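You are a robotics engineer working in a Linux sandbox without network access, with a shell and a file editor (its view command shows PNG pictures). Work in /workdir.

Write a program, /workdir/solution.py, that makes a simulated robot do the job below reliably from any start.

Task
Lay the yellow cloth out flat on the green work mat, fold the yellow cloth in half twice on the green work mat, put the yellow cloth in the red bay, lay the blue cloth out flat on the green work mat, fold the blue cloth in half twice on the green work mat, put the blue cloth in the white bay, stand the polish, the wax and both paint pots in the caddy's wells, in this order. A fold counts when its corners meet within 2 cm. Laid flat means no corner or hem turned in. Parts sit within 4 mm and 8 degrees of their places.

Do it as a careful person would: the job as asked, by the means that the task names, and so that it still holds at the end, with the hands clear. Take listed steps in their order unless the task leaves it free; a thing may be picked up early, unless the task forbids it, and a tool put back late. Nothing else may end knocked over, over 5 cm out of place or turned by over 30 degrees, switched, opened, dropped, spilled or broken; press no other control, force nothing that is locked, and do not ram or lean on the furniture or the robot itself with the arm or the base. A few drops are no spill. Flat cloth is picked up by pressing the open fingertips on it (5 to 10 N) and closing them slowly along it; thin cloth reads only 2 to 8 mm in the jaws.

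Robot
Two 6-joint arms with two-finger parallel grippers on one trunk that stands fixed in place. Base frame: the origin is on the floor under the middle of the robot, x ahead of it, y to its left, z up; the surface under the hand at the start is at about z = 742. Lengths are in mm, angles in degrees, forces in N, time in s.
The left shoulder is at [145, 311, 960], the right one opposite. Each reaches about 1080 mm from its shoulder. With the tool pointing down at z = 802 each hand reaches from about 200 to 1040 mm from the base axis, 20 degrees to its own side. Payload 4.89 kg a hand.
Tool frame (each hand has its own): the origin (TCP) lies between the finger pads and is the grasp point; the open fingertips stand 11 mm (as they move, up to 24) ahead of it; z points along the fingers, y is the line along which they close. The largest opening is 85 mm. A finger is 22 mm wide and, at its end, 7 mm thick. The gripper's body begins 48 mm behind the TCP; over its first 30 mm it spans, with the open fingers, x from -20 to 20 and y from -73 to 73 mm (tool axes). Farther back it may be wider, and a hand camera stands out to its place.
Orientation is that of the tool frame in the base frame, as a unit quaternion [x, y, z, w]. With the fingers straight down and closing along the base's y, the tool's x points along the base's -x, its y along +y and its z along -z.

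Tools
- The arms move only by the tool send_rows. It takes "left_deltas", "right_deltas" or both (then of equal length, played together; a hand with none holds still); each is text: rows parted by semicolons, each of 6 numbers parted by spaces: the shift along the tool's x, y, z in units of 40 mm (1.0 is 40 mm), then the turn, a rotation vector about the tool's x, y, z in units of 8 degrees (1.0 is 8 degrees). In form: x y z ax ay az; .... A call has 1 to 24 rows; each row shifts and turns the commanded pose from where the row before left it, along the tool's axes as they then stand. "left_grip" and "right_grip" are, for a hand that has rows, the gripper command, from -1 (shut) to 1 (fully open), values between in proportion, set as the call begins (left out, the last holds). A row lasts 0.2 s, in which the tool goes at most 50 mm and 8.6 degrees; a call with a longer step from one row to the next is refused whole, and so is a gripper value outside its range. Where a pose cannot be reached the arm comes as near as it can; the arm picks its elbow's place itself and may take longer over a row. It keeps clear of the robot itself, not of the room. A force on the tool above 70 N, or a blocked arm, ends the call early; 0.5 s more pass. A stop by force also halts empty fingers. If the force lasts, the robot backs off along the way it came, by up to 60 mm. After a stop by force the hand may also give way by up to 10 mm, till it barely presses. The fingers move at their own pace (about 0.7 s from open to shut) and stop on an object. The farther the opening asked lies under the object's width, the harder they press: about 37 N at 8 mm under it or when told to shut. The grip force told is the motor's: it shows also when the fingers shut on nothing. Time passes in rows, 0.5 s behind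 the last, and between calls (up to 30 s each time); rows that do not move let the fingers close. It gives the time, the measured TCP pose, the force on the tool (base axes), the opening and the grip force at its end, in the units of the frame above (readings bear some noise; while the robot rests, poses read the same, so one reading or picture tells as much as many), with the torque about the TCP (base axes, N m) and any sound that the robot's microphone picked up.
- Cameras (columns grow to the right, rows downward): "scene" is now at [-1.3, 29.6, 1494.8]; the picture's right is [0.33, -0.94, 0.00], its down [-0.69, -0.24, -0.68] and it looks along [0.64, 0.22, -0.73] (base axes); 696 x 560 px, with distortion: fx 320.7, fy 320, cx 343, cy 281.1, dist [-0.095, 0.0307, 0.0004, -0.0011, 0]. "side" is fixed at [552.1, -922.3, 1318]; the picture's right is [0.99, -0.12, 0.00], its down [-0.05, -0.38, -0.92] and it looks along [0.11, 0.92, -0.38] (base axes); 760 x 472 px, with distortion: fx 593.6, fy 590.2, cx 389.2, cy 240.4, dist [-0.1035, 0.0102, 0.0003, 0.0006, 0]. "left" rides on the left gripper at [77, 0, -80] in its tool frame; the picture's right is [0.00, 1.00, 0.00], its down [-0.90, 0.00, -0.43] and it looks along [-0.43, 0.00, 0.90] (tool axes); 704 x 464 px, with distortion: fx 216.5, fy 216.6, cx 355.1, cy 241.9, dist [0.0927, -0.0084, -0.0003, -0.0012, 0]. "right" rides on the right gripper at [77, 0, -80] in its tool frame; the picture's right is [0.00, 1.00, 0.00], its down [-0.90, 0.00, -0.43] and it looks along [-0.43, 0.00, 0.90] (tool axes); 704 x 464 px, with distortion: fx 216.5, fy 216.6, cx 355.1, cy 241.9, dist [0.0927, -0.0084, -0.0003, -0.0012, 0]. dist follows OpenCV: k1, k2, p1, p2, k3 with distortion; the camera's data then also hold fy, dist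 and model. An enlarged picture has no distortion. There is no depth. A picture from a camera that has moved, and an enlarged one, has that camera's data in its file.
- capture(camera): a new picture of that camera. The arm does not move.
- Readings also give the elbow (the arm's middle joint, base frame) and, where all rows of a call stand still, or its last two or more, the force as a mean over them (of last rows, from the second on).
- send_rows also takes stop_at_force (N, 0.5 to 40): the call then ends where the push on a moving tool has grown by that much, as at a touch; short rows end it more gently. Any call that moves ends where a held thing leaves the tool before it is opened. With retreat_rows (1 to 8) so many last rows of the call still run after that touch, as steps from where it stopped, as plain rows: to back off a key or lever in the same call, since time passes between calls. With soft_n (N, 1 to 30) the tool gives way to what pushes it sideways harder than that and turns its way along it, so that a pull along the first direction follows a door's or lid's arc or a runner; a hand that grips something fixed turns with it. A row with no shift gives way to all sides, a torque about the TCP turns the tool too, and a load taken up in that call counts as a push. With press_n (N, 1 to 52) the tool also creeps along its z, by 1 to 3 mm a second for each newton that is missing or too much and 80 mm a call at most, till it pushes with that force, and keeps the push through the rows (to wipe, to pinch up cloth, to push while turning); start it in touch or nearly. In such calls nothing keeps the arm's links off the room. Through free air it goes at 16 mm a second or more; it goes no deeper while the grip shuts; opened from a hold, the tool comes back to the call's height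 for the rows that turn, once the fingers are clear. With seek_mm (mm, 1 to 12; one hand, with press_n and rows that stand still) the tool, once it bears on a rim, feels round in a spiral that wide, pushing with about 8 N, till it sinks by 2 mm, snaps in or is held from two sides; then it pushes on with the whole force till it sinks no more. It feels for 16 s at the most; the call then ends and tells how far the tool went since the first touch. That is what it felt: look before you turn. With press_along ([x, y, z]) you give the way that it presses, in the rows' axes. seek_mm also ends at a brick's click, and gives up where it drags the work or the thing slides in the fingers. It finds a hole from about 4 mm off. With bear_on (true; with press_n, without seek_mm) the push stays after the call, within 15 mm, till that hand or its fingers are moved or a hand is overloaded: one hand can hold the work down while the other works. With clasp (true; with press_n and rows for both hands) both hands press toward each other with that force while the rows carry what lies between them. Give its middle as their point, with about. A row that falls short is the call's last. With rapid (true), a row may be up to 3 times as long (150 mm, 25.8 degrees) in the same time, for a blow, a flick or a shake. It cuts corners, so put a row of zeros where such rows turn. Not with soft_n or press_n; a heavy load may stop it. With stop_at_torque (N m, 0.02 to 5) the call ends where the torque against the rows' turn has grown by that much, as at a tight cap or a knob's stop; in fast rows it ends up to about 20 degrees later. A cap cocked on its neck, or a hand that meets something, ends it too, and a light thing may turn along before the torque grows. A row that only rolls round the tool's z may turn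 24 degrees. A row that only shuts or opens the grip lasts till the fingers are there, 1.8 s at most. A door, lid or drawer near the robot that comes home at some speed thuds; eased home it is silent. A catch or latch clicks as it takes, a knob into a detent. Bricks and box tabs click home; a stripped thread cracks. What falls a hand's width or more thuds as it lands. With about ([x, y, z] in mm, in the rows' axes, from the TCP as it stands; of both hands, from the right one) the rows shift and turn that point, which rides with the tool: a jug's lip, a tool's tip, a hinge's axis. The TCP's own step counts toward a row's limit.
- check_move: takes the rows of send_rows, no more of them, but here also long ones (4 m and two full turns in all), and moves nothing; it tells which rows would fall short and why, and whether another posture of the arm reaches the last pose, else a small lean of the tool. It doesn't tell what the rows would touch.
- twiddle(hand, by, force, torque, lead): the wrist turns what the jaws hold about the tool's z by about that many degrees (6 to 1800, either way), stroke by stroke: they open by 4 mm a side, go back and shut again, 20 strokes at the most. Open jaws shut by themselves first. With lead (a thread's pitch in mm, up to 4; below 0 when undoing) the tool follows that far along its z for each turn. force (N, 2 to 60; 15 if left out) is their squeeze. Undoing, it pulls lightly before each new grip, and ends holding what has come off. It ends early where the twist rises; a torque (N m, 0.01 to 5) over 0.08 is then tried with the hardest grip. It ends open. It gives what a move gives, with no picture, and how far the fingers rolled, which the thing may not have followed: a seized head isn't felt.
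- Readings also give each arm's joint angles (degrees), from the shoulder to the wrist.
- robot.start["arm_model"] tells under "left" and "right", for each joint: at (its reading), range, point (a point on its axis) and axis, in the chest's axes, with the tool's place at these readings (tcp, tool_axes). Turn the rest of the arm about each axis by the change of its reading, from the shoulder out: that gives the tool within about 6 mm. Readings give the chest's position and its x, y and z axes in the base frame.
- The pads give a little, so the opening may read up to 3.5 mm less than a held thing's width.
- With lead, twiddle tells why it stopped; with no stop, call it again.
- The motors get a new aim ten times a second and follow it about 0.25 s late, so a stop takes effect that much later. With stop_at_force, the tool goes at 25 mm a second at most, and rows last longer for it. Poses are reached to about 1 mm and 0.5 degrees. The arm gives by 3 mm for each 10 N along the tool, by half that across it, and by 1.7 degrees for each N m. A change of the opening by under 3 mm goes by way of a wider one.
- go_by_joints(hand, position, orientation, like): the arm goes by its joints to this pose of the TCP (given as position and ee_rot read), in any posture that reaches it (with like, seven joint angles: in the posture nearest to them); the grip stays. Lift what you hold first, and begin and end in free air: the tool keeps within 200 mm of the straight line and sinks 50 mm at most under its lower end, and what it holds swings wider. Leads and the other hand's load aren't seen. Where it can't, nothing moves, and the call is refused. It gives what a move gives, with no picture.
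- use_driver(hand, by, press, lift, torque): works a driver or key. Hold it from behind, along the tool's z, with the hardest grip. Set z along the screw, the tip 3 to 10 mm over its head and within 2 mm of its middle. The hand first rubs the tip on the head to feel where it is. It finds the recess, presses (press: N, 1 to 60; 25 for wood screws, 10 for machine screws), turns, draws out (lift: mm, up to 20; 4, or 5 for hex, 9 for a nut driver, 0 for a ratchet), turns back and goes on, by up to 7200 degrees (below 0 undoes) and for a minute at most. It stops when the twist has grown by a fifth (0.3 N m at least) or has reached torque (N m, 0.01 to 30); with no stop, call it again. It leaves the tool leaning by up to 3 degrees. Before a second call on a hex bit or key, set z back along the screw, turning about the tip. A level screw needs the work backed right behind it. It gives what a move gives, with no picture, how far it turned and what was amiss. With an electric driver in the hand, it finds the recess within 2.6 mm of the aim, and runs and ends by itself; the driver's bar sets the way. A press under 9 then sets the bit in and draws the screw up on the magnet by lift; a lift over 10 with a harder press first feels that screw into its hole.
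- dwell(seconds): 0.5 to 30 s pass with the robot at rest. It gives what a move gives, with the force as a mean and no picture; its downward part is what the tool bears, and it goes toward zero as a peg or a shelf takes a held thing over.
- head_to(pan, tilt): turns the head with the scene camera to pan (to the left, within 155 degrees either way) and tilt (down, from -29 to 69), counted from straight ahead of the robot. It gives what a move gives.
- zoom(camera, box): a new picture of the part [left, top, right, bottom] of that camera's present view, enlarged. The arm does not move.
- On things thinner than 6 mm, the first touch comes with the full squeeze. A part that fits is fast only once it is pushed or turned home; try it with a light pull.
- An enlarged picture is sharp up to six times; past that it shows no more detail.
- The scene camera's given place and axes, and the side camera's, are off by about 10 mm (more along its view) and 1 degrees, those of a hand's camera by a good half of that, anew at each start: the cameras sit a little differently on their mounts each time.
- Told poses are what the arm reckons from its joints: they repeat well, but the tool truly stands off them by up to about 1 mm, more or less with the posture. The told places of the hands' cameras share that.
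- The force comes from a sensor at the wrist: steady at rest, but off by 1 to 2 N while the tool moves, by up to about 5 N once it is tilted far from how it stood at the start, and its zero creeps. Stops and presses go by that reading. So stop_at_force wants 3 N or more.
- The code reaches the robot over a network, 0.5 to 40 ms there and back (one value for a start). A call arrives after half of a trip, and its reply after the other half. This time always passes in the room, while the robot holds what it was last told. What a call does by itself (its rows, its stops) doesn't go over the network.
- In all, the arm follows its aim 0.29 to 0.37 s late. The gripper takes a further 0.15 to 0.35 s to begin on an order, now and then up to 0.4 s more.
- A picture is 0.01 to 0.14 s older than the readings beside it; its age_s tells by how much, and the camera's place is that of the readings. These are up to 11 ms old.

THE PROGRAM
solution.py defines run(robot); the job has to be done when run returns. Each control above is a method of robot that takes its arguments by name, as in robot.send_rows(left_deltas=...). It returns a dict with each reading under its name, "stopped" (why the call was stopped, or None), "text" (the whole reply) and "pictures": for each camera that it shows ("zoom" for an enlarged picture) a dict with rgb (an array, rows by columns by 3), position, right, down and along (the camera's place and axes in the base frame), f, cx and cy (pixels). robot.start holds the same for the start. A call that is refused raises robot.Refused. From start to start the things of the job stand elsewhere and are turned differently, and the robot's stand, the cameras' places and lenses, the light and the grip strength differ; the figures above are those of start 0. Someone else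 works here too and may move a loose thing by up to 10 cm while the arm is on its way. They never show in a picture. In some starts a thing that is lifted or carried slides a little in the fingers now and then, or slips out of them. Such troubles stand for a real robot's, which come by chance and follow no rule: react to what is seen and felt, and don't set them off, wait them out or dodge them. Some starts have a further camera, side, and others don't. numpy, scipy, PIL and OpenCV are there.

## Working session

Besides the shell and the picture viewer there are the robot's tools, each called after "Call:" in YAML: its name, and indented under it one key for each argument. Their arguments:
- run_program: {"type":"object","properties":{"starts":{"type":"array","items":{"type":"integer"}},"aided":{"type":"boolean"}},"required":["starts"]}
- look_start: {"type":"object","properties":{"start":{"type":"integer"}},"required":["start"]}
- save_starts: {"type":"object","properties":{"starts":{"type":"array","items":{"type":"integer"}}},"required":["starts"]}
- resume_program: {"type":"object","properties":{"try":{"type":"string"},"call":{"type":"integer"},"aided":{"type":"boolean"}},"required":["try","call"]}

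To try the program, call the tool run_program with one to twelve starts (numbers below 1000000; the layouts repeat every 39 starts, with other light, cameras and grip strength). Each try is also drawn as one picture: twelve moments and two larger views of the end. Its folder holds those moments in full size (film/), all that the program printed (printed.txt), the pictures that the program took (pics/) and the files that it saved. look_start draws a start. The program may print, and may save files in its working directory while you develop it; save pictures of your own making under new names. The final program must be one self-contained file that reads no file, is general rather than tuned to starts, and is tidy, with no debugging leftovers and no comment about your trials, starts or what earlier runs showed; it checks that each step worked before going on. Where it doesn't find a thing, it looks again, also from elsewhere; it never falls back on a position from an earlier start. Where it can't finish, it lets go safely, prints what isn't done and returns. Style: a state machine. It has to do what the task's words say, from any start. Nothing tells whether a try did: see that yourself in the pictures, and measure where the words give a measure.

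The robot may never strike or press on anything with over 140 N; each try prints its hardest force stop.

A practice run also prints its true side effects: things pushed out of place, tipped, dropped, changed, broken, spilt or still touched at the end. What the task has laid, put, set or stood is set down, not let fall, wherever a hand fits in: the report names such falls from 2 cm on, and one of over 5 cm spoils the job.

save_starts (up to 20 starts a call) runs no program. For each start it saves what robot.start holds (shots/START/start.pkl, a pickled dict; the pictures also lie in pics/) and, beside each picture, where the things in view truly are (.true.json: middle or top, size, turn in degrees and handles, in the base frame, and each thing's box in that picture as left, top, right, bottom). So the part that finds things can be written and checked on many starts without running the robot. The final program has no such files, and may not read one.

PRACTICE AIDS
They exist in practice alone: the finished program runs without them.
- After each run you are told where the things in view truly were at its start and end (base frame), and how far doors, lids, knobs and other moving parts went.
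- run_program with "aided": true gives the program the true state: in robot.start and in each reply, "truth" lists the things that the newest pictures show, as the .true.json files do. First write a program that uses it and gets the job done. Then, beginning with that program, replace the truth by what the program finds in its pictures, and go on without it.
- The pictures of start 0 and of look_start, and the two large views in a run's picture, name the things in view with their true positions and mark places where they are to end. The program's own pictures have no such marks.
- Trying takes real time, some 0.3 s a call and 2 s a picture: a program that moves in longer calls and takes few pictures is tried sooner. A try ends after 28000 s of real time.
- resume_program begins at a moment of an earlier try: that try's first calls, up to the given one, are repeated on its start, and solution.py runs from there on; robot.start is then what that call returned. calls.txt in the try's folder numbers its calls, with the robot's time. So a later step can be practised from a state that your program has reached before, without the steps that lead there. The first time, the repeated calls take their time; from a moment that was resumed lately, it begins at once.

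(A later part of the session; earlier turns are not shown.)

Call:
run_program:
  starts: [54,43,65,55,48,76,39,42,51,67,59,73]
  aided: true

```text
start 54: the program ran to its end; ended at 437 s after 342 calls; force stops 0; side effects: none; picture: runs/086_start54/film.png
truly, at the start (base frame, mm): yellow cloth middle [449.0, 553.0, 755.0], its own corners [[381.0, 620.0, 741.0], [416.0, 543.0, 741.0], [477.0, 458.0, 741.0], [565.0, 586.0, 747.0]], 31% lying open; green work mat top [540.0, 145.0, 742.0], turned -90.0 degrees; red bay top [439.0, -47.0, 746.0], turned -90.0 degrees; blue cloth middle [661.0, 549.0, 755.0], its own corners [[557.0, 557.0, 741.0], [649.0, 536.0, 740.0], [804.0, 510.0, 741.0], [627.0, 639.0, 741.0]], 37% lying open; white bay top [667.0, -47.0, 746.0], turned -90.0 degrees; polish bottle middle [702.0, 213.0, 786.0], turned -83.0 degrees; wax tin middle [746.0, 332.0, 760.0], turned 0.0 degrees; paint pot middle [608.0, 398.0, 762.0], turned 85.0 degrees; paint pot middle [586.0, 250.0, 762.0], turned -79.0 degrees; polishing caddy middle [553.0, -47.0, 752.0], turned -90.0 degrees; instruction sheet middle [435.0, -300.0, 750.0], its own corners [[323.0, -237.0, 750.0], [338.0, -385.0, 750.0], [547.0, -363.0, 750.0], [532.0, -216.0, 750.0]], 100% lying open
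truly, at the end (base frame, mm): yellow cloth middle [449.0, 553.0, 755.0], its own corners [[381.0, 620.0, 741.0], [416.0, 543.0, 741.0], [477.0, 458.0, 741.0], [565.0, 586.0, 747.0]], 31% lying open; green work mat top [540.0, 145.0, 742.0], turned -90.0 degrees; red bay top [439.0, -47.0, 746.0], turned -90.0 degrees; blue cloth middle [661.0, 549.0, 755.0], its own corners [[557.0, 557.0, 741.0], [649.0, 536.0, 740.0], [804.0, 510.0, 741.0], [627.0, 639.0, 741.0]], 37% lying open; white bay top [667.0, -47.0, 746.0], turned -90.0 degrees; polish bottle middle [702.0, 213.0, 786.0], turned -83.0 degrees; wax tin middle [746.0, 332.0, 760.0], turned 0.0 degrees; paint pot middle [608.0, 398.0, 762.0], turned 85.0 degrees; paint pot middle [586.0, 250.0, 762.0], turned -79.0 degrees; polishing caddy middle [553.0, -47.0, 752.0], turned -90.0 degrees; instruction sheet middle [435.0, -300.0, 750.0], its own corners [[323.0, -237.0, 750.0], [338.0, -385.0, 750.0], [547.0, -363.0, 750.0], [532.0, -216.0, 750.0]], 100% lying open; parts scale tare button middle [629.0, -455.0, 769.0], slid to -0.0 (shut 0.0, open 2.0); parts scale middle [715.0, -400.0, 759.0], turned -90.0 degrees; art brush middle [700.0, -542.0, 755.0], turned -1.0 degrees; 3 mm silver hex key middle [662.0, -641.0, 751.0], turned -10.0 degrees; art brush middle [715.0, -570.0, 755.0], turned 2.0 degrees
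truly, parts that move: parts scale tare button slides from 0 (shut) to 2 (open) mm: -0 at the start, -0 to -0 on the way, -0 at the end
Not done: the yellow cloth is not folded and in its bay; the blue cloth is not folded and in its bay; the polish is not in its well; the wax is not in its well; the paint pot is not in its well

start 43: the program ran to its end; ended at 751 s after 685 calls; force stops 0; side effects: none; picture: runs/086_start43/film.png
truly, at the start (base frame, mm): yellow cloth middle [486.0, 639.0, 756.0], its own corners [[417.0, 694.0, 741.0], [456.0, 613.0, 741.0], [519.0, 541.0, 741.0], [588.0, 713.0, 742.0]], 33% lying open; green work mat top [540.0, 195.0, 742.0], turned -90.0 degrees; red bay top [439.0, 3.0, 746.0], turned -90.0 degrees; blue cloth middle [702.0, 605.0, 754.0], its own corners [[586.0, 588.0, 742.0], [692.0, 550.0, 750.0], [841.0, 577.0, 741.0], [666.0, 691.0, 742.0]], 37% lying open; white bay top [667.0, 3.0, 746.0], turned -90.0 degrees; polish bottle middle [618.0, 370.0, 786.0], turned 96.0 degrees; wax tin middle [518.0, 246.0, 760.0], turned -49.0 degrees; paint pot middle [489.0, 148.0, 762.0], turned 50.0 degrees; paint pot middle [705.0, 232.0, 762.0], turned 165.0 degrees; polishing caddy middle [553.0, 3.0, 752.0], turned -90.0 degrees
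truly, at the end (base frame, mm): yellow cloth middle [420.0, 16.0, 753.0], its own corners [[464.0, 88.0, 766.0], [469.0, 73.0, 754.0], [455.0, 86.0, 766.0], [450.0, 85.0, 763.0]], 23% lying open; green work mat top [540.0, 195.0, 742.0], turned -90.0 degrees; red bay top [439.0, 3.0, 746.0], turned -90.0 degrees; blue cloth middle [702.0, 605.0, 753.0], its own corners [[582.0, 576.0, 742.0], [692.0, 549.0, 751.0], [841.0, 577.0, 741.0], [666.0, 691.0, 742.0]], 37% lying open; white bay top [667.0, 3.0, 746.0], turned -90.0 degrees; polish bottle middle [817.0, 384.0, 784.0], turned 96.0 degrees; wax tin middle [816.0, 303.0, 758.0], turned -49.0 degrees; paint pot middle [815.0, 143.0, 760.0], turned 49.0 degrees; paint pot middle [816.0, 223.0, 760.0], turned 165.0 degrees; instruction sheet middle [435.0, -250.0, 750.0], its own corners [[323.0, -187.0, 750.0], [338.0, -335.0, 750.0], [547.0, -313.0, 750.0], [532.0, -166.0, 750.0]], 100% lying open; polishing caddy middle [553.0, 3.0, 752.0], turned -90.0 degrees; parts scale tare button middle [629.0, -405.0, 769.0], slid to -0.0 (shut 0.0, open 2.0); parts scale middle [715.0, -350.0, 759.0], turned -90.0 degrees; art brush middle [700.0, -492.0, 755.0], turned -1.0 degrees
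truly, parts that move: parts scale tare button slides from 0 (shut) to 2 (open) mm: -0 at the start, -0 to -0 on the way, -0 at the end

start 65: the program ran to its end; ended at 751 s after 436 calls; force stops 0; side effects: none; picture: runs/086_start65/film.png
truly, at the start (base frame, mm): yellow cloth middle [430.0, 735.0, 756.0], its own corners [[339.0, 760.0, 755.0], [407.0, 722.0, 741.0], [487.0, 661.0, 741.0], [526.0, 792.0, 742.0]], 27% lying open; green work mat top [490.0, 295.0, 742.0], turned -90.0 degrees; red bay top [389.0, 103.0, 746.0], turned -90.0 degrees; blue cloth middle [656.0, 683.0, 754.0], its own corners [[552.0, 688.0, 749.0], [632.0, 646.0, 741.0], [756.0, 627.0, 741.0], [635.0, 776.0, 742.0]], 33% lying open; white bay top [617.0, 103.0, 746.0], turned -90.0 degrees; polish bottle middle [534.0, 528.0, 786.0], turned -145.0 degrees; wax tin middle [652.0, 345.0, 760.0], turned 89.0 degrees; paint pot middle [528.0, 273.0, 762.0], turned -122.0 degrees; paint pot middle [578.0, 462.0, 762.0], turned -6.0 degrees; polishing caddy middle [503.0, 103.0, 752.0], turned -90.0 degrees; instruction sheet middle [385.0, -150.0, 750.0], its own corners [[273.0, -87.0, 750.0], [288.0, -235.0, 750.0], [497.0, -213.0, 750.0], [482.0, -65.0, 750.0]], 100% lying open; parts scale middle [665.0, -250.0, 759.0], turned -90.0 degrees; desk lamp middle [846.0, -125.0, 978.0], turned -78.0 degrees; parts scale tare button middle [579.0, -305.0, 769.0], slid to -0.0 (shut 0.0, open 2.0)
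truly, at the end (base frame, mm): yellow cloth middle [388.0, 109.0, 750.0], its own corners [[448.0, 176.0, 747.0], [445.0, 176.0, 748.0], [442.0, 175.0, 750.0], [449.0, 154.0, 749.0]], 26% lying open; green work mat top [490.0, 295.0, 742.0], turned -90.0 degrees; red bay top [389.0, 103.0, 746.0], turned -90.0 degrees; blue cloth middle [596.0, 116.0, 753.0], its own corners [[628.0, 189.0, 771.0], [637.0, 174.0, 754.0], [618.0, 177.0, 771.0], [632.0, 182.0, 764.0]], 25% lying open; white bay top [617.0, 103.0, 746.0], turned -90.0 degrees; polish bottle middle [764.0, 486.0, 784.0], turned -145.0 degrees; wax tin middle [766.0, 326.0, 758.0], turned 90.0 degrees; paint pot middle [767.0, 246.0, 760.0], turned -122.0 degrees; paint pot middle [766.0, 406.0, 760.0], turned -6.0 degrees; instruction sheet middle [385.0, -150.0, 750.0], its own corners [[273.0, -87.0, 750.0], [288.0, -235.0, 750.0], [497.0, -213.0, 750.0], [482.0, -65.0, 750.0]], 100% lying open; parts scale tare button middle [579.0, -305.0, 769.0], slid to -0.0 (shut 0.0, open 2.0); polishing caddy middle [503.0, 103.0, 752.0], turned -90.0 degrees; parts scale middle [665.0, -250.0, 759.0], turned -90.0 degrees; art brush middle [650.0, -392.0, 755.0], turned -1.0 degrees; desk lamp middle [846.0, -125.0, 978.0], turned -78.0 degrees; art brush middle [665.0, -420.0, 755.0], turned 2.0 degrees
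truly, parts that move: parts scale tare button slides from 0 (shut) to 2 (open) mm: -0 at the start, -0 to -0 on the way, -0 at the end; desk lamp switch slides from 0 (shut) to 2 (open) mm: -0 at the start, -0 to -0 on the way, -0 at the end

start 55: the program ran to its end; ended at 753 s after 391 calls; force stops 1, the hardest at 70 N; side effects: none; picture: runs/086_start55/film.png
truly, at the start (base frame, mm): yellow cloth middle [427.0, 522.0, 759.0], its own corners [[343.0, 544.0, 750.0], [405.0, 500.0, 741.0], [499.0, 453.0, 741.0], [421.0, 514.0, 777.0]], 21% lying open; green work mat top [490.0, 95.0, 742.0], turned -90.0 degrees; red bay top [389.0, -97.0, 746.0], turned -90.0 degrees; blue cloth middle [652.0, 478.0, 756.0], its own corners [[571.0, 536.0, 741.0], [609.0, 459.0, 741.0], [750.0, 385.0, 741.0], [668.0, 538.0, 741.0]], 35% lying open; white bay top [617.0, -97.0, 746.0], turned -90.0 degrees; polish bottle middle [562.0, 169.0, 786.0], turned 115.0 degrees; wax tin middle [630.0, 199.0, 760.0], turned 123.0 degrees; paint pot middle [593.0, 327.0, 762.0], turned -128.0 degrees; paint pot middle [485.0, 66.0, 762.0], turned 156.0 degrees; polishing caddy middle [503.0, -97.0, 752.0], turned -90.0 degrees
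truly, at the end (base frame, mm): yellow cloth middle [388.0, -94.0, 750.0], its own corners [[447.0, -34.0, 747.0], [443.0, -31.0, 750.0], [441.0, -30.0, 747.0], [449.0, -36.0, 748.0]], 25% lying open; green work mat top [490.0, 95.0, 742.0], turned -90.0 degrees; red bay top [389.0, -97.0, 746.0], turned -90.0 degrees; blue cloth middle [527.0, 176.0, 744.0], its own corners [[649.0, 72.0, 757.0], [646.0, 309.0, 743.0], [398.0, 288.0, 743.0], [410.0, 41.0, 743.0]], 90% lying open; white bay top [617.0, -97.0, 746.0], turned -90.0 degrees; polish bottle middle [764.0, 204.0, 784.0], turned 114.0 degrees; wax tin middle [766.0, 124.0, 758.0], turned 120.0 degrees; paint pot middle [765.0, 285.0, 760.0], turned -127.0 degrees; paint pot middle [765.0, 44.0, 760.0], turned 156.0 degrees; polishing caddy middle [503.0, -97.0, 752.0], turned -90.0 degrees; instruction sheet middle [385.0, -350.0, 750.0], its own corners [[273.0, -287.0, 750.0], [288.0, -435.0, 750.0], [497.0, -413.0, 750.0], [482.0, -265.0, 750.0]], 100% lying open
truly, parts that move: parts scale tare button slides from 0 (shut) to 2 (open) mm: -0 at the start, -0 to -0 on the way, -0 at the end

start 48: the program ran to its end; ended at 767 s after 401 calls; force stops 0; side effects: none; picture: runs/086_start48/film.png
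truly, at the start (base frame, mm): yellow cloth middle [577.0, 478.0, 757.0], its own corners [[488.0, 483.0, 753.0], [555.0, 456.0, 741.0], [635.0, 413.0, 741.0], [572.0, 491.0, 784.0]], 21% lying open; green work mat top [640.0, 45.0, 742.0], turned -90.0 degrees; red bay top [539.0, -147.0, 746.0], turned -90.0 degrees; blue cloth middle [835.0, 431.0, 754.0], its own corners [[746.0, 468.0, 741.0], [803.0, 400.0, 741.0], [932.0, 356.0, 741.0], [829.0, 525.0, 744.0]], 35% lying open; white bay top [767.0, -147.0, 746.0], turned -90.0 degrees; polish bottle middle [751.0, -18.0, 786.0], turned -68.0 degrees; wax tin middle [745.0, 46.0, 760.0], turned 97.0 degrees; paint pot middle [694.0, 103.0, 762.0], turned 69.0 degrees; paint pot middle [756.0, 197.0, 762.0], turned -164.0 degrees; polishing caddy middle [653.0, -147.0, 752.0], turned -90.0 degrees; instruction sheet middle [535.0, -400.0, 750.0], its own corners [[423.0, -338.0, 750.0], [438.0, -485.0, 750.0], [647.0, -463.0, 750.0], [632.0, -316.0, 750.0]], 100% lying open
truly, at the end (base frame, mm): yellow cloth middle [586.0, 126.0, 744.0], its own corners [[717.0, 7.0, 743.0], [706.0, 255.0, 750.0], [456.0, 247.0, 743.0], [466.0, -9.0, 747.0]], 98% lying open; green work mat top [640.0, 45.0, 742.0], turned -90.0 degrees; red bay top [539.0, -147.0, 746.0], turned -90.0 degrees; blue cloth middle [835.0, 431.0, 754.0], its own corners [[746.0, 468.0, 741.0], [803.0, 400.0, 741.0], [932.0, 356.0, 741.0], [829.0, 525.0, 744.0]], 35% lying open; white bay top [767.0, -147.0, 746.0], turned -90.0 degrees; polish bottle middle [912.0, -6.0, 784.0], turned -69.0 degrees; wax tin middle [916.0, 76.0, 758.0], turned 97.0 degrees; paint pot middle [916.0, 156.0, 760.0], turned 69.0 degrees; paint pot middle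 [915.0, 236.0, 760.0], turned -164.0 degrees; polishing caddy middle [653.0, -147.0, 752.0], turned -90.0 degrees; instruction sheet middle [535.0, -400.0, 750.0], its own corners [[423.0, -338.0, 750.0], [438.0, -485.0, 750.0], [647.0, -463.0, 750.0], [632.0, -316.0, 750.0]], 100% lying open
truly, parts that move: parts scale tare button slides from 0 (shut) to 2 (open) mm: -0 at the start, -0 to -0 on the way, -0 at the end; desk lamp switch slides from 0 (shut) to 2 (open) mm: -0 at the start, -0 to -0 on the way, -0 at the end

start 76: the program ran to its end; ended at 778 s after 392 calls; force stops 0; side effects: none; picture: runs/086_start76/film.png
truly, at the start (base frame, mm): yellow cloth middle [639.0, 594.0, 757.0], its own corners [[575.0, 661.0, 747.0], [609.0, 599.0, 741.0], [660.0, 501.0, 741.0], [755.0, 628.0, 743.0]], 28% lying open; green work mat top [740.0, 145.0, 742.0], turned -90.0 degrees; red bay top [639.0, -47.0, 746.0], turned -90.0 degrees; blue cloth middle [923.0, 562.0, 753.0], its own corners [[826.0, 562.0, 743.0], [902.0, 516.0, 741.0], [1059.0, 534.0, 741.0], [886.0, 657.0, 742.0]], 37% lying open; white bay top [867.0, -47.0, 746.0], turned -90.0 degrees; polish bottle middle [870.0, 92.0, 786.0], turned -151.0 degrees; wax tin middle [733.0, 246.0, 760.0], turned 44.0 degrees; paint pot middle [937.0, 286.0, 762.0], turned 143.0 degrees; paint pot middle [696.0, 414.0, 762.0], turned 68.0 degrees; polishing caddy middle [753.0, -47.0, 752.0], turned -90.0 degrees; instruction sheet middle [635.0, -300.0, 750.0], its own corners [[523.0, -237.0, 750.0], [538.0, -385.0, 750.0], [747.0, -363.0, 750.0], [732.0, -215.0, 750.0]], 100% lying open
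truly, at the end (base frame, mm): yellow cloth middle [640.0, -38.0, 749.0], its own corners [[702.0, 24.0, 748.0], [701.0, 22.0, 747.0], [705.0, 20.0, 751.0], [701.0, 19.0, 749.0]], 27% lying open; green work mat top [740.0, 145.0, 742.0], turned -90.0 degrees; red bay top [639.0, -47.0, 746.0], turned -90.0 degrees; blue cloth middle [863.0, -37.0, 750.0], its own corners [[910.0, 34.0, 749.0], [917.0, 35.0, 747.0], [915.0, 36.0, 747.0], [921.0, 7.0, 754.0]], 27% lying open; white bay top [867.0, -47.0, 746.0], turned -90.0 degrees; polish bottle middle [752.0, 14.0, 790.0], turned -16.0 degrees; wax tin middle [752.0, -103.0, 764.0], turned 89.0 degrees; paint pot middle [1016.0, 333.0, 760.0], turned 143.0 degrees; paint pot middle [752.0, -60.0, 766.0], turned -150.0 degrees; polishing caddy middle [753.0, -47.0, 752.0], turned -90.0 degrees; instruction sheet middle [635.0, -300.0, 750.0], its own corners [[523.0, -237.0, 750.0], [538.0, -385.0, 750.0], [747.0, -363.0, 750.0], [732.0, -215.0, 750.0]], 100% lying open; parts scale middle [915.0, -400.0, 759.0], turned -90.0 degrees; parts scale tare button middle [829.0, -455.0, 769.0], slid to -0.0 (shut 0.0, open 2.0); desk lamp middle [1096.0, -275.0, 978.0], turned -78.0 degrees
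truly, parts that move: desk lamp switch slides from 0 (shut) to 2 (open) mm: -0 at the start, -0 to -0 on the way, -0 at the end; parts scale tare button slides from 0 (shut) to 2 (open) mm: -0 at the start, -0 to -0 on the way, -0 at the end

start 39: the program ran to its end; ended at 757 s after 375 calls; force stops 0; side effects: none; picture: runs/086_start39/film.png
truly, at the start (base frame, mm): yellow cloth middle [619.0, 624.0, 757.0], its own corners [[560.0, 692.0, 741.0], [588.0, 608.0, 741.0], [656.0, 532.0, 741.0], [615.0, 626.0, 762.0]], 23% lying open; green work mat top [690.0, 195.0, 742.0], turned -90.0 degrees; red bay top [589.0, 3.0, 746.0], turned -90.0 degrees; blue cloth middle [834.0, 586.0, 755.0], its own corners [[729.0, 586.0, 747.0], [820.0, 567.0, 743.0], [963.0, 546.0, 741.0], [814.0, 678.0, 742.0]], 32% lying open; white bay top [817.0, 3.0, 746.0], turned -90.0 degrees; polish bottle middle [781.0, 345.0, 786.0], turned -105.0 degrees; wax tin middle [694.0, 208.0, 760.0], turned 8.0 degrees; paint pot middle [848.0, 232.0, 762.0], turned 93.0 degrees; paint pot middle [699.0, 417.0, 762.0], turned 98.0 degrees; polishing caddy middle [703.0, 3.0, 752.0], turned -90.0 degrees; instruction sheet middle [585.0, -250.0, 750.0], its own corners [[473.0, -187.0, 750.0], [488.0, -335.0, 750.0], [697.0, -313.0, 750.0], [682.0, -165.0, 750.0]], 100% lying open
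truly, at the end (base frame, mm): yellow cloth middle [590.0, 8.0, 750.0], its own corners [[650.0, 65.0, 753.0], [648.0, 67.0, 753.0], [652.0, 67.0, 747.0], [649.0, 67.0, 756.0]], 25% lying open; green work mat top [690.0, 195.0, 742.0], turned -90.0 degrees; red bay top [589.0, 3.0, 746.0], turned -90.0 degrees; blue cloth middle [652.0, 270.0, 745.0], its own corners [[523.0, 388.0, 752.0], [541.0, 145.0, 743.0], [796.0, 155.0, 743.0], [739.0, 393.0, 760.0]], 90% lying open; white bay top [817.0, 3.0, 746.0], turned -90.0 degrees; polish bottle middle [966.0, 304.0, 784.0], turned -105.0 degrees; wax tin middle [966.0, 145.0, 758.0], turned 8.0 degrees; paint pot middle [966.0, 225.0, 760.0], turned 93.0 degrees; paint pot middle [966.0, 384.0, 760.0], turned 98.0 degrees; polishing caddy middle [703.0, 3.0, 752.0], turned -90.0 degrees
truly, parts that move: parts scale tare button slides from 0 (shut) to 2 (open) mm: -0 at the start, -0 to -0 on the way, -0 at the end; desk lamp switch slides from 0 (shut) to 2 (open) mm: -0 at the start, -0 to -0 on the way, -0 at the end

start 42: the program ran to its end; ended at 677 s after 355 calls; force stops 0; side effects: none; picture: runs/086_start42/film.png
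truly, at the start (base frame, mm): yellow cloth middle [577.0, 703.0, 756.0], its own corners [[480.0, 740.0, 741.0], [544.0, 689.0, 741.0], [641.0, 622.0, 741.0], [671.0, 777.0, 742.0]], 30% lying open; green work mat top [640.0, 245.0, 742.0], turned -90.0 degrees; red bay top [539.0, 53.0, 746.0], turned -90.0 degrees; blue cloth middle [812.0, 651.0, 760.0], its own corners [[738.0, 684.0, 742.0], [803.0, 614.0, 740.0], [829.0, 606.0, 799.0], [817.0, 724.0, 741.0]], 25% lying open; white bay top [767.0, 53.0, 746.0], turned -90.0 degrees; polish bottle middle [688.0, 466.0, 786.0], turned -144.0 degrees; wax tin middle [761.0, 314.0, 760.0], turned 63.0 degrees; paint pot middle [783.0, 449.0, 762.0], turned 24.0 degrees; paint pot middle [746.0, 232.0, 762.0], turned 134.0 degrees; polishing caddy middle [653.0, 53.0, 752.0], turned -90.0 degrees; instruction sheet middle [535.0, -200.0, 750.0], its own corners [[423.0, -138.0, 750.0], [438.0, -285.0, 750.0], [647.0, -263.0, 750.0], [632.0, -116.0, 750.0]], 100% lying open
truly, at the end (base frame, mm): yellow cloth middle [539.0, 52.0, 750.0], its own corners [[597.0, 117.0, 747.0], [603.0, 99.0, 751.0], [594.0, 120.0, 749.0], [596.0, 112.0, 748.0]], 26% lying open; green work mat top [640.0, 245.0, 742.0], turned -90.0 degrees; red bay top [539.0, 53.0, 746.0], turned -90.0 degrees; blue cloth middle [765.0, 52.0, 750.0], its own corners [[815.0, 125.0, 751.0], [828.0, 101.0, 750.0], [814.0, 123.0, 747.0], [817.0, 115.0, 747.0]], 26% lying open; white bay top [767.0, 53.0, 746.0], turned -90.0 degrees; polish bottle middle [654.0, 114.0, 790.0], turned -23.0 degrees; wax tin middle [654.0, -2.0, 764.0], turned -164.0 degrees; paint pot middle [653.0, 41.0, 766.0], turned 114.0 degrees; paint pot middle [653.0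, 74.0, 766.0], turned -136.0 degrees; instruction sheet middle [535.0, -200.0, 750.0], its own corners [[423.0, -138.0, 750.0], [438.0, -285.0, 750.0], [647.0, -263.0, 750.0], [632.0, -116.0, 750.0]], 100% lying open; polishing caddy middle [653.0, 53.0, 752.0], turned -90.0 degrees; parts scale tare button middle [729.0, -355.0, 769.0], slid to -0.0 (shut 0.0, open 2.0)
truly, parts that move: parts scale tare button slides from 0 (shut) to 2 (open) mm: -0 at the start, -0 to -0 on the way, -0 at the end
Done.

start 51: the program ran to its end; ended at 688 s after 351 calls; force stops 0; side effects: none; picture: runs/086_start51/film.png
truly, at the start (base frame, mm): yellow cloth middle [425.0, 711.0, 754.0], its own corners [[379.0, 789.0, 741.0], [395.0, 702.0, 741.0], [444.0, 616.0, 741.0], [548.0, 722.0, 744.0]], 32% lying open; green work mat top [490.0, 295.0, 742.0], turned -90.0 degrees; red bay top [389.0, 103.0, 746.0], turned -90.0 degrees; blue cloth middle [694.0, 679.0, 755.0], its own corners [[597.0, 716.0, 749.0], [680.0, 655.0, 741.0], [820.0, 611.0, 741.0], [679.0, 782.0, 745.0]], 38% lying open; white bay top [617.0, 103.0, 746.0], turned -90.0 degrees; polish bottle middle [426.0, 444.0, 786.0], turned 62.0 degrees; wax tin middle [425.0, 355.0, 760.0], turned 136.0 degrees; paint pot middle [649.0, 417.0, 762.0], turned -49.0 degrees; paint pot middle [522.0, 295.0, 762.0], turned -166.0 degrees; polishing caddy middle [503.0, 103.0, 752.0], turned -90.0 degrees; instruction sheet middle [385.0, -150.0, 750.0], its own corners [[273.0, -87.0, 750.0], [288.0, -235.0, 750.0], [497.0, -213.0, 750.0], [482.0, -65.0, 750.0]], 100% lying open; parts scale middle [665.0, -250.0, 759.0], turned -90.0 degrees; desk lamp middle [846.0, -125.0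, 978.0], turned -78.0 degrees; parts scale tare button middle [579.0, -305.0, 769.0], slid to -0.0 (shut 0.0, open 2.0)
truly, at the end (base frame, mm): yellow cloth middle [389.0, 106.0, 749.0], its own corners [[454.0, 167.0, 748.0], [451.0, 164.0, 747.0], [450.0, 165.0, 747.0], [449.0, 163.0, 757.0]], 26% lying open; green work mat top [490.0, 295.0, 742.0], turned -90.0 degrees; red bay top [389.0, 103.0, 746.0], turned -90.0 degrees; blue cloth middle [619.0, 107.0, 749.0], its own corners [[678.0, 170.0, 747.0], [679.0, 167.0, 747.0], [681.0, 165.0, 752.0], [680.0, 166.0, 749.0]], 26% lying open; white bay top [617.0, 103.0, 746.0], turned -90.0 degrees; polish bottle middle [504.0, 163.0, 790.0], turned 108.0 degrees; wax tin middle [504.0, 47.0, 764.0], turned -89.0 degrees; paint pot middle [503.0, 124.0, 766.0], turned 41.0 degrees; paint pot middle [504.0, 90.0, 766.0], turned -46.0 degrees; instruction sheet middle [385.0, -150.0, 750.0], its own corners [[273.0, -87.0, 750.0], [288.0, -235.0, 750.0], [497.0, -213.0, 750.0], [482.0, -65.0, 750.0]], 100% lying open; parts scale tare button middle [579.0, -305.0, 769.0], slid to -0.0 (shut 0.0, open 2.0); polishing caddy middle [503.0, 103.0, 752.0], turned -90.0 degrees; parts scale middle [665.0, -250.0, 759.0], turned -90.0 degrees; art brush middle [650.0, -392.0, 755.0], turned -1.0 degrees; art brush middle [665.0, -420.0, 755.0], turned 2.0 degrees
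truly, parts that move: parts scale tare button slides from 0 (shut) to 2 (open) mm: -0 at the start, -0 to -0 on the way, -0 at the end; desk lamp switch slides from 0 (shut) to 2 (open) mm: -0 at the start, -0 to -0 on the way, -0 at the end
Done.

start 67: the program ran to its end; ended at 780 s after 395 calls; force stops 0; side effects: none; picture: runs/086_start67/film.png
truly, at the start (base frame, mm): yellow cloth middle [437.0, 650.0, 755.0], its own corners [[392.0, 727.0, 741.0], [396.0, 635.0, 741.0], [443.0, 548.0, 741.0], [547.0, 713.0, 744.0]], 35% lying open; green work mat top [490.0, 195.0, 742.0], turned -90.0 degrees; red bay top [389.0, 3.0, 746.0], turned -90.0 degrees; blue cloth middle [698.0, 587.0, 755.0], its own corners [[599.0, 582.0, 742.0], [685.0, 564.0, 741.0], [819.0, 559.0, 741.0], [667.0, 684.0, 744.0]], 35% lying open; white bay top [617.0, 3.0, 746.0], turned -90.0 degrees; polish bottle middle [593.0, 392.0, 786.0], turned -30.0 degrees; wax tin middle [611.0, 273.0, 760.0], turned -164.0 degrees; paint pot middle [678.0, 311.0, 762.0], turned -34.0 degrees; paint pot middle [610.0, 193.0, 762.0], turned 147.0 degrees; polishing caddy middle [503.0, 3.0, 752.0], turned -90.0 degrees; instruction sheet middle [385.0, -250.0, 750.0], its own corners [[273.0, -187.0, 750.0], [288.0, -335.0, 750.0], [497.0, -313.0, 750.0], [482.0, -166.0, 750.0]], 100% lying open
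truly, at the end (base frame, mm): yellow cloth middle [392.0, 6.0, 749.0], its own corners [[455.0, 62.0, 747.0], [451.0, 61.0, 752.0], [450.0, 65.0, 750.0], [455.0, 62.0, 748.0]], 26% lying open; green work mat top [490.0, 195.0, 742.0], turned -90.0 degrees; red bay top [389.0, 3.0, 746.0], turned -90.0 degrees; blue cloth middle [413.0, 280.0, 749.0], its own corners [[368.0, 112.0, 743.0], [421.0, 286.0, 743.0], [416.0, 438.0, 750.0], [456.0, 333.0, 747.0]], 37% lying open; white bay top [617.0, 3.0, 746.0], turned -90.0 degrees; polish bottle middle [766.0, 385.0, 784.0], turned -30.0 degrees; wax tin middle [765.0, 225.0, 758.0], turned -164.0 degrees; paint pot middle [766.0, 305.0, 760.0], turned -34.0 degrees; paint pot middle [766.0, 144.0, 760.0], turned 147.0 degrees; polishing caddy middle [503.0, 3.0, 752.0], turned -90.0 degrees; instruction sheet middle [385.0, -250.0, 750.0], its own corners [[273.0, -187.0, 750.0], [288.0, -335.0, 750.0], [497.0, -313.0, 750.0], [482.0, -166.0, 750.0]], 100% lying open
truly, parts that move: parts scale tare button slides from 0 (shut) to 2 (open) mm: -0 at the start, -0 to -0 on the way, -0 at the end

start 59: the program ran to its end; ended at 751 s after 372 calls; force stops 0; side effects: none; picture: runs/086_start59/film.png
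truly, at the start (base frame, mm): yellow cloth middle [548.0, 611.0, 757.0], its own corners [[466.0, 666.0, 745.0], [513.0, 609.0, 741.0], [569.0, 520.0, 741.0], [660.0, 648.0, 744.0]], 29% lying open; green work mat top [590.0, 195.0, 742.0], turned -90.0 degrees; red bay top [489.0, 3.0, 746.0], turned -90.0 degrees; blue cloth middle [754.0, 593.0, 754.0], its own corners [[660.0, 613.0, 741.0], [741.0, 573.0, 741.0], [874.0, 529.0, 741.0], [743.0, 690.0, 743.0]], 34% lying open; white bay top [717.0, 3.0, 746.0], turned -90.0 degrees; polish bottle middle [667.0, 325.0, 786.0], turned 96.0 degrees; wax tin middle [586.0, 165.0, 760.0], turned -142.0 degrees; paint pot middle [762.0, 411.0, 762.0], turned -139.0 degrees; paint pot middle [647.0, 412.0, 762.0], turned 159.0 degrees; polishing caddy middle [603.0, 3.0, 752.0], turned -90.0 degrees; instruction sheet middle [485.0, -250.0, 750.0], its own corners [[373.0, -187.0, 750.0], [388.0, -335.0, 750.0], [597.0, -313.0, 750.0], [582.0, -166.0, 750.0]], 100% lying open
truly, at the end (base frame, mm): yellow cloth middle [558.0, 280.0, 744.0], its own corners [[428.0, 404.0, 747.0], [439.0, 153.0, 743.0], [685.0, 159.0, 743.0], [661.0, 394.0, 765.0]], 95% lying open; green work mat top [590.0, 195.0, 742.0], turned -90.0 degrees; red bay top [489.0, 3.0, 746.0], turned -90.0 degrees; blue cloth middle [754.0, 591.0, 754.0], its own corners [[653.0, 604.0, 741.0], [741.0, 573.0, 741.0], [874.0, 529.0, 741.0], [743.0, 690.0, 743.0]], 35% lying open; white bay top [717.0, 3.0, 746.0], turned -90.0 degrees; polish bottle middle [865.0, 304.0, 784.0], turned 96.0 degrees; wax tin middle [866.0, 144.0, 758.0], turned -142.0 degrees; paint pot middle [866.0, 385.0, 760.0], turned -138.0 degrees; paint pot middle [866.0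, 224.0, 760.0], turned 159.0 degrees; instruction sheet middle [485.0, -250.0, 750.0], its own corners [[373.0, -187.0, 750.0], [388.0, -335.0, 750.0], [597.0, -313.0, 750.0], [582.0, -166.0, 750.0]], 100% lying open; polishing caddy middle [603.0, 3.0, 752.0], turned -90.0 degrees; parts scale tare button middle [679.0, -405.0, 769.0], slid to -0.0 (shut 0.0, open 2.0); parts scale middle [765.0, -350.0, 759.0], turned -90.0 degrees
truly, parts that move: parts scale tare button slides from 0 (shut) to 2 (open) mm: -0 at the start, -0 to -0 on the way, -0 at the end

start 73: the program ran to its end; ended at 774 s after 377 calls; force stops 0; side effects: none; picture: runs/086_start73/film.png
truly, at the start (base frame, mm): yellow cloth middle [484.0, 664.0, 756.0], its own corners [[437.0, 738.0, 741.0], [455.0, 658.0, 741.0], [510.0, 559.0, 741.0], [597.0, 712.0, 742.0]], 31% lying open; green work mat top [540.0, 245.0, 742.0], turned -90.0 degrees; red bay top [439.0, 53.0, 746.0], turned -90.0 degrees; blue cloth middle [699.0, 638.0, 756.0], its own corners [[609.0, 655.0, 742.0], [682.0, 623.0, 742.0], [800.0, 570.0, 741.0], [694.0, 732.0, 742.0]], 31% lying open; white bay top [667.0, 53.0, 746.0], turned -90.0 degrees; polish bottle middle [676.0, 461.0, 786.0], turned 15.0 degrees; wax tin middle [679.0, 396.0, 760.0], turned 159.0 degrees; paint pot middle [646.0, 303.0, 762.0], turned -171.0 degrees; paint pot middle [620.0, 352.0, 762.0], turned -100.0 degrees; polishing caddy middle [553.0, 53.0, 752.0], turned -90.0 degrees; instruction sheet middle [435.0, -200.0, 750.0], its own corners [[323.0, -137.0, 750.0], [338.0, -285.0, 750.0], [547.0, -263.0, 750.0], [532.0, -116.0, 750.0]], 100% lying open
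truly, at the end (base frame, mm): yellow cloth middle [440.0, 58.0, 749.0], its own corners [[500.0, 119.0, 747.0], [499.0, 117.0, 762.0], [497.0, 118.0, 759.0], [498.0, 114.0, 757.0]], 25% lying open; green work mat top [540.0, 245.0, 742.0], turned -90.0 degrees; red bay top [439.0, 53.0, 746.0], turned -90.0 degrees; blue cloth middle [519.0, 312.0, 745.0], its own corners [[428.0, 448.0, 745.0], [421.0, 202.0, 743.0], [624.0, 175.0, 743.0], [648.0, 427.0, 754.0]], 83% lying open; white bay top [667.0, 53.0, 746.0], turned -90.0 degrees; polish bottle middle [815.0, 434.0, 784.0], turned 14.0 degrees; wax tin middle [816.0, 355.0, 758.0], turned 159.0 degrees; paint pot middle [815.0, 274.0, 760.0], turned -171.0 degrees; paint pot middle [816.0, 195.0, 760.0], turned -100.0 degrees; polishing caddy middle [553.0, 53.0, 752.0], turned -90.0 degrees; instruction sheet middle [435.0, -200.0, 750.0], its own corners [[323.0, -137.0, 750.0], [338.0, -285.0, 750.0], [547.0, -263.0, 750.0], [532.0, -116.0, 750.0]], 100% lying open
truly, parts that move: parts scale tare button slides from 0 (shut) to 2 (open) mm: -0 at the start, -0 to -0 on the way, -0 at the end
```

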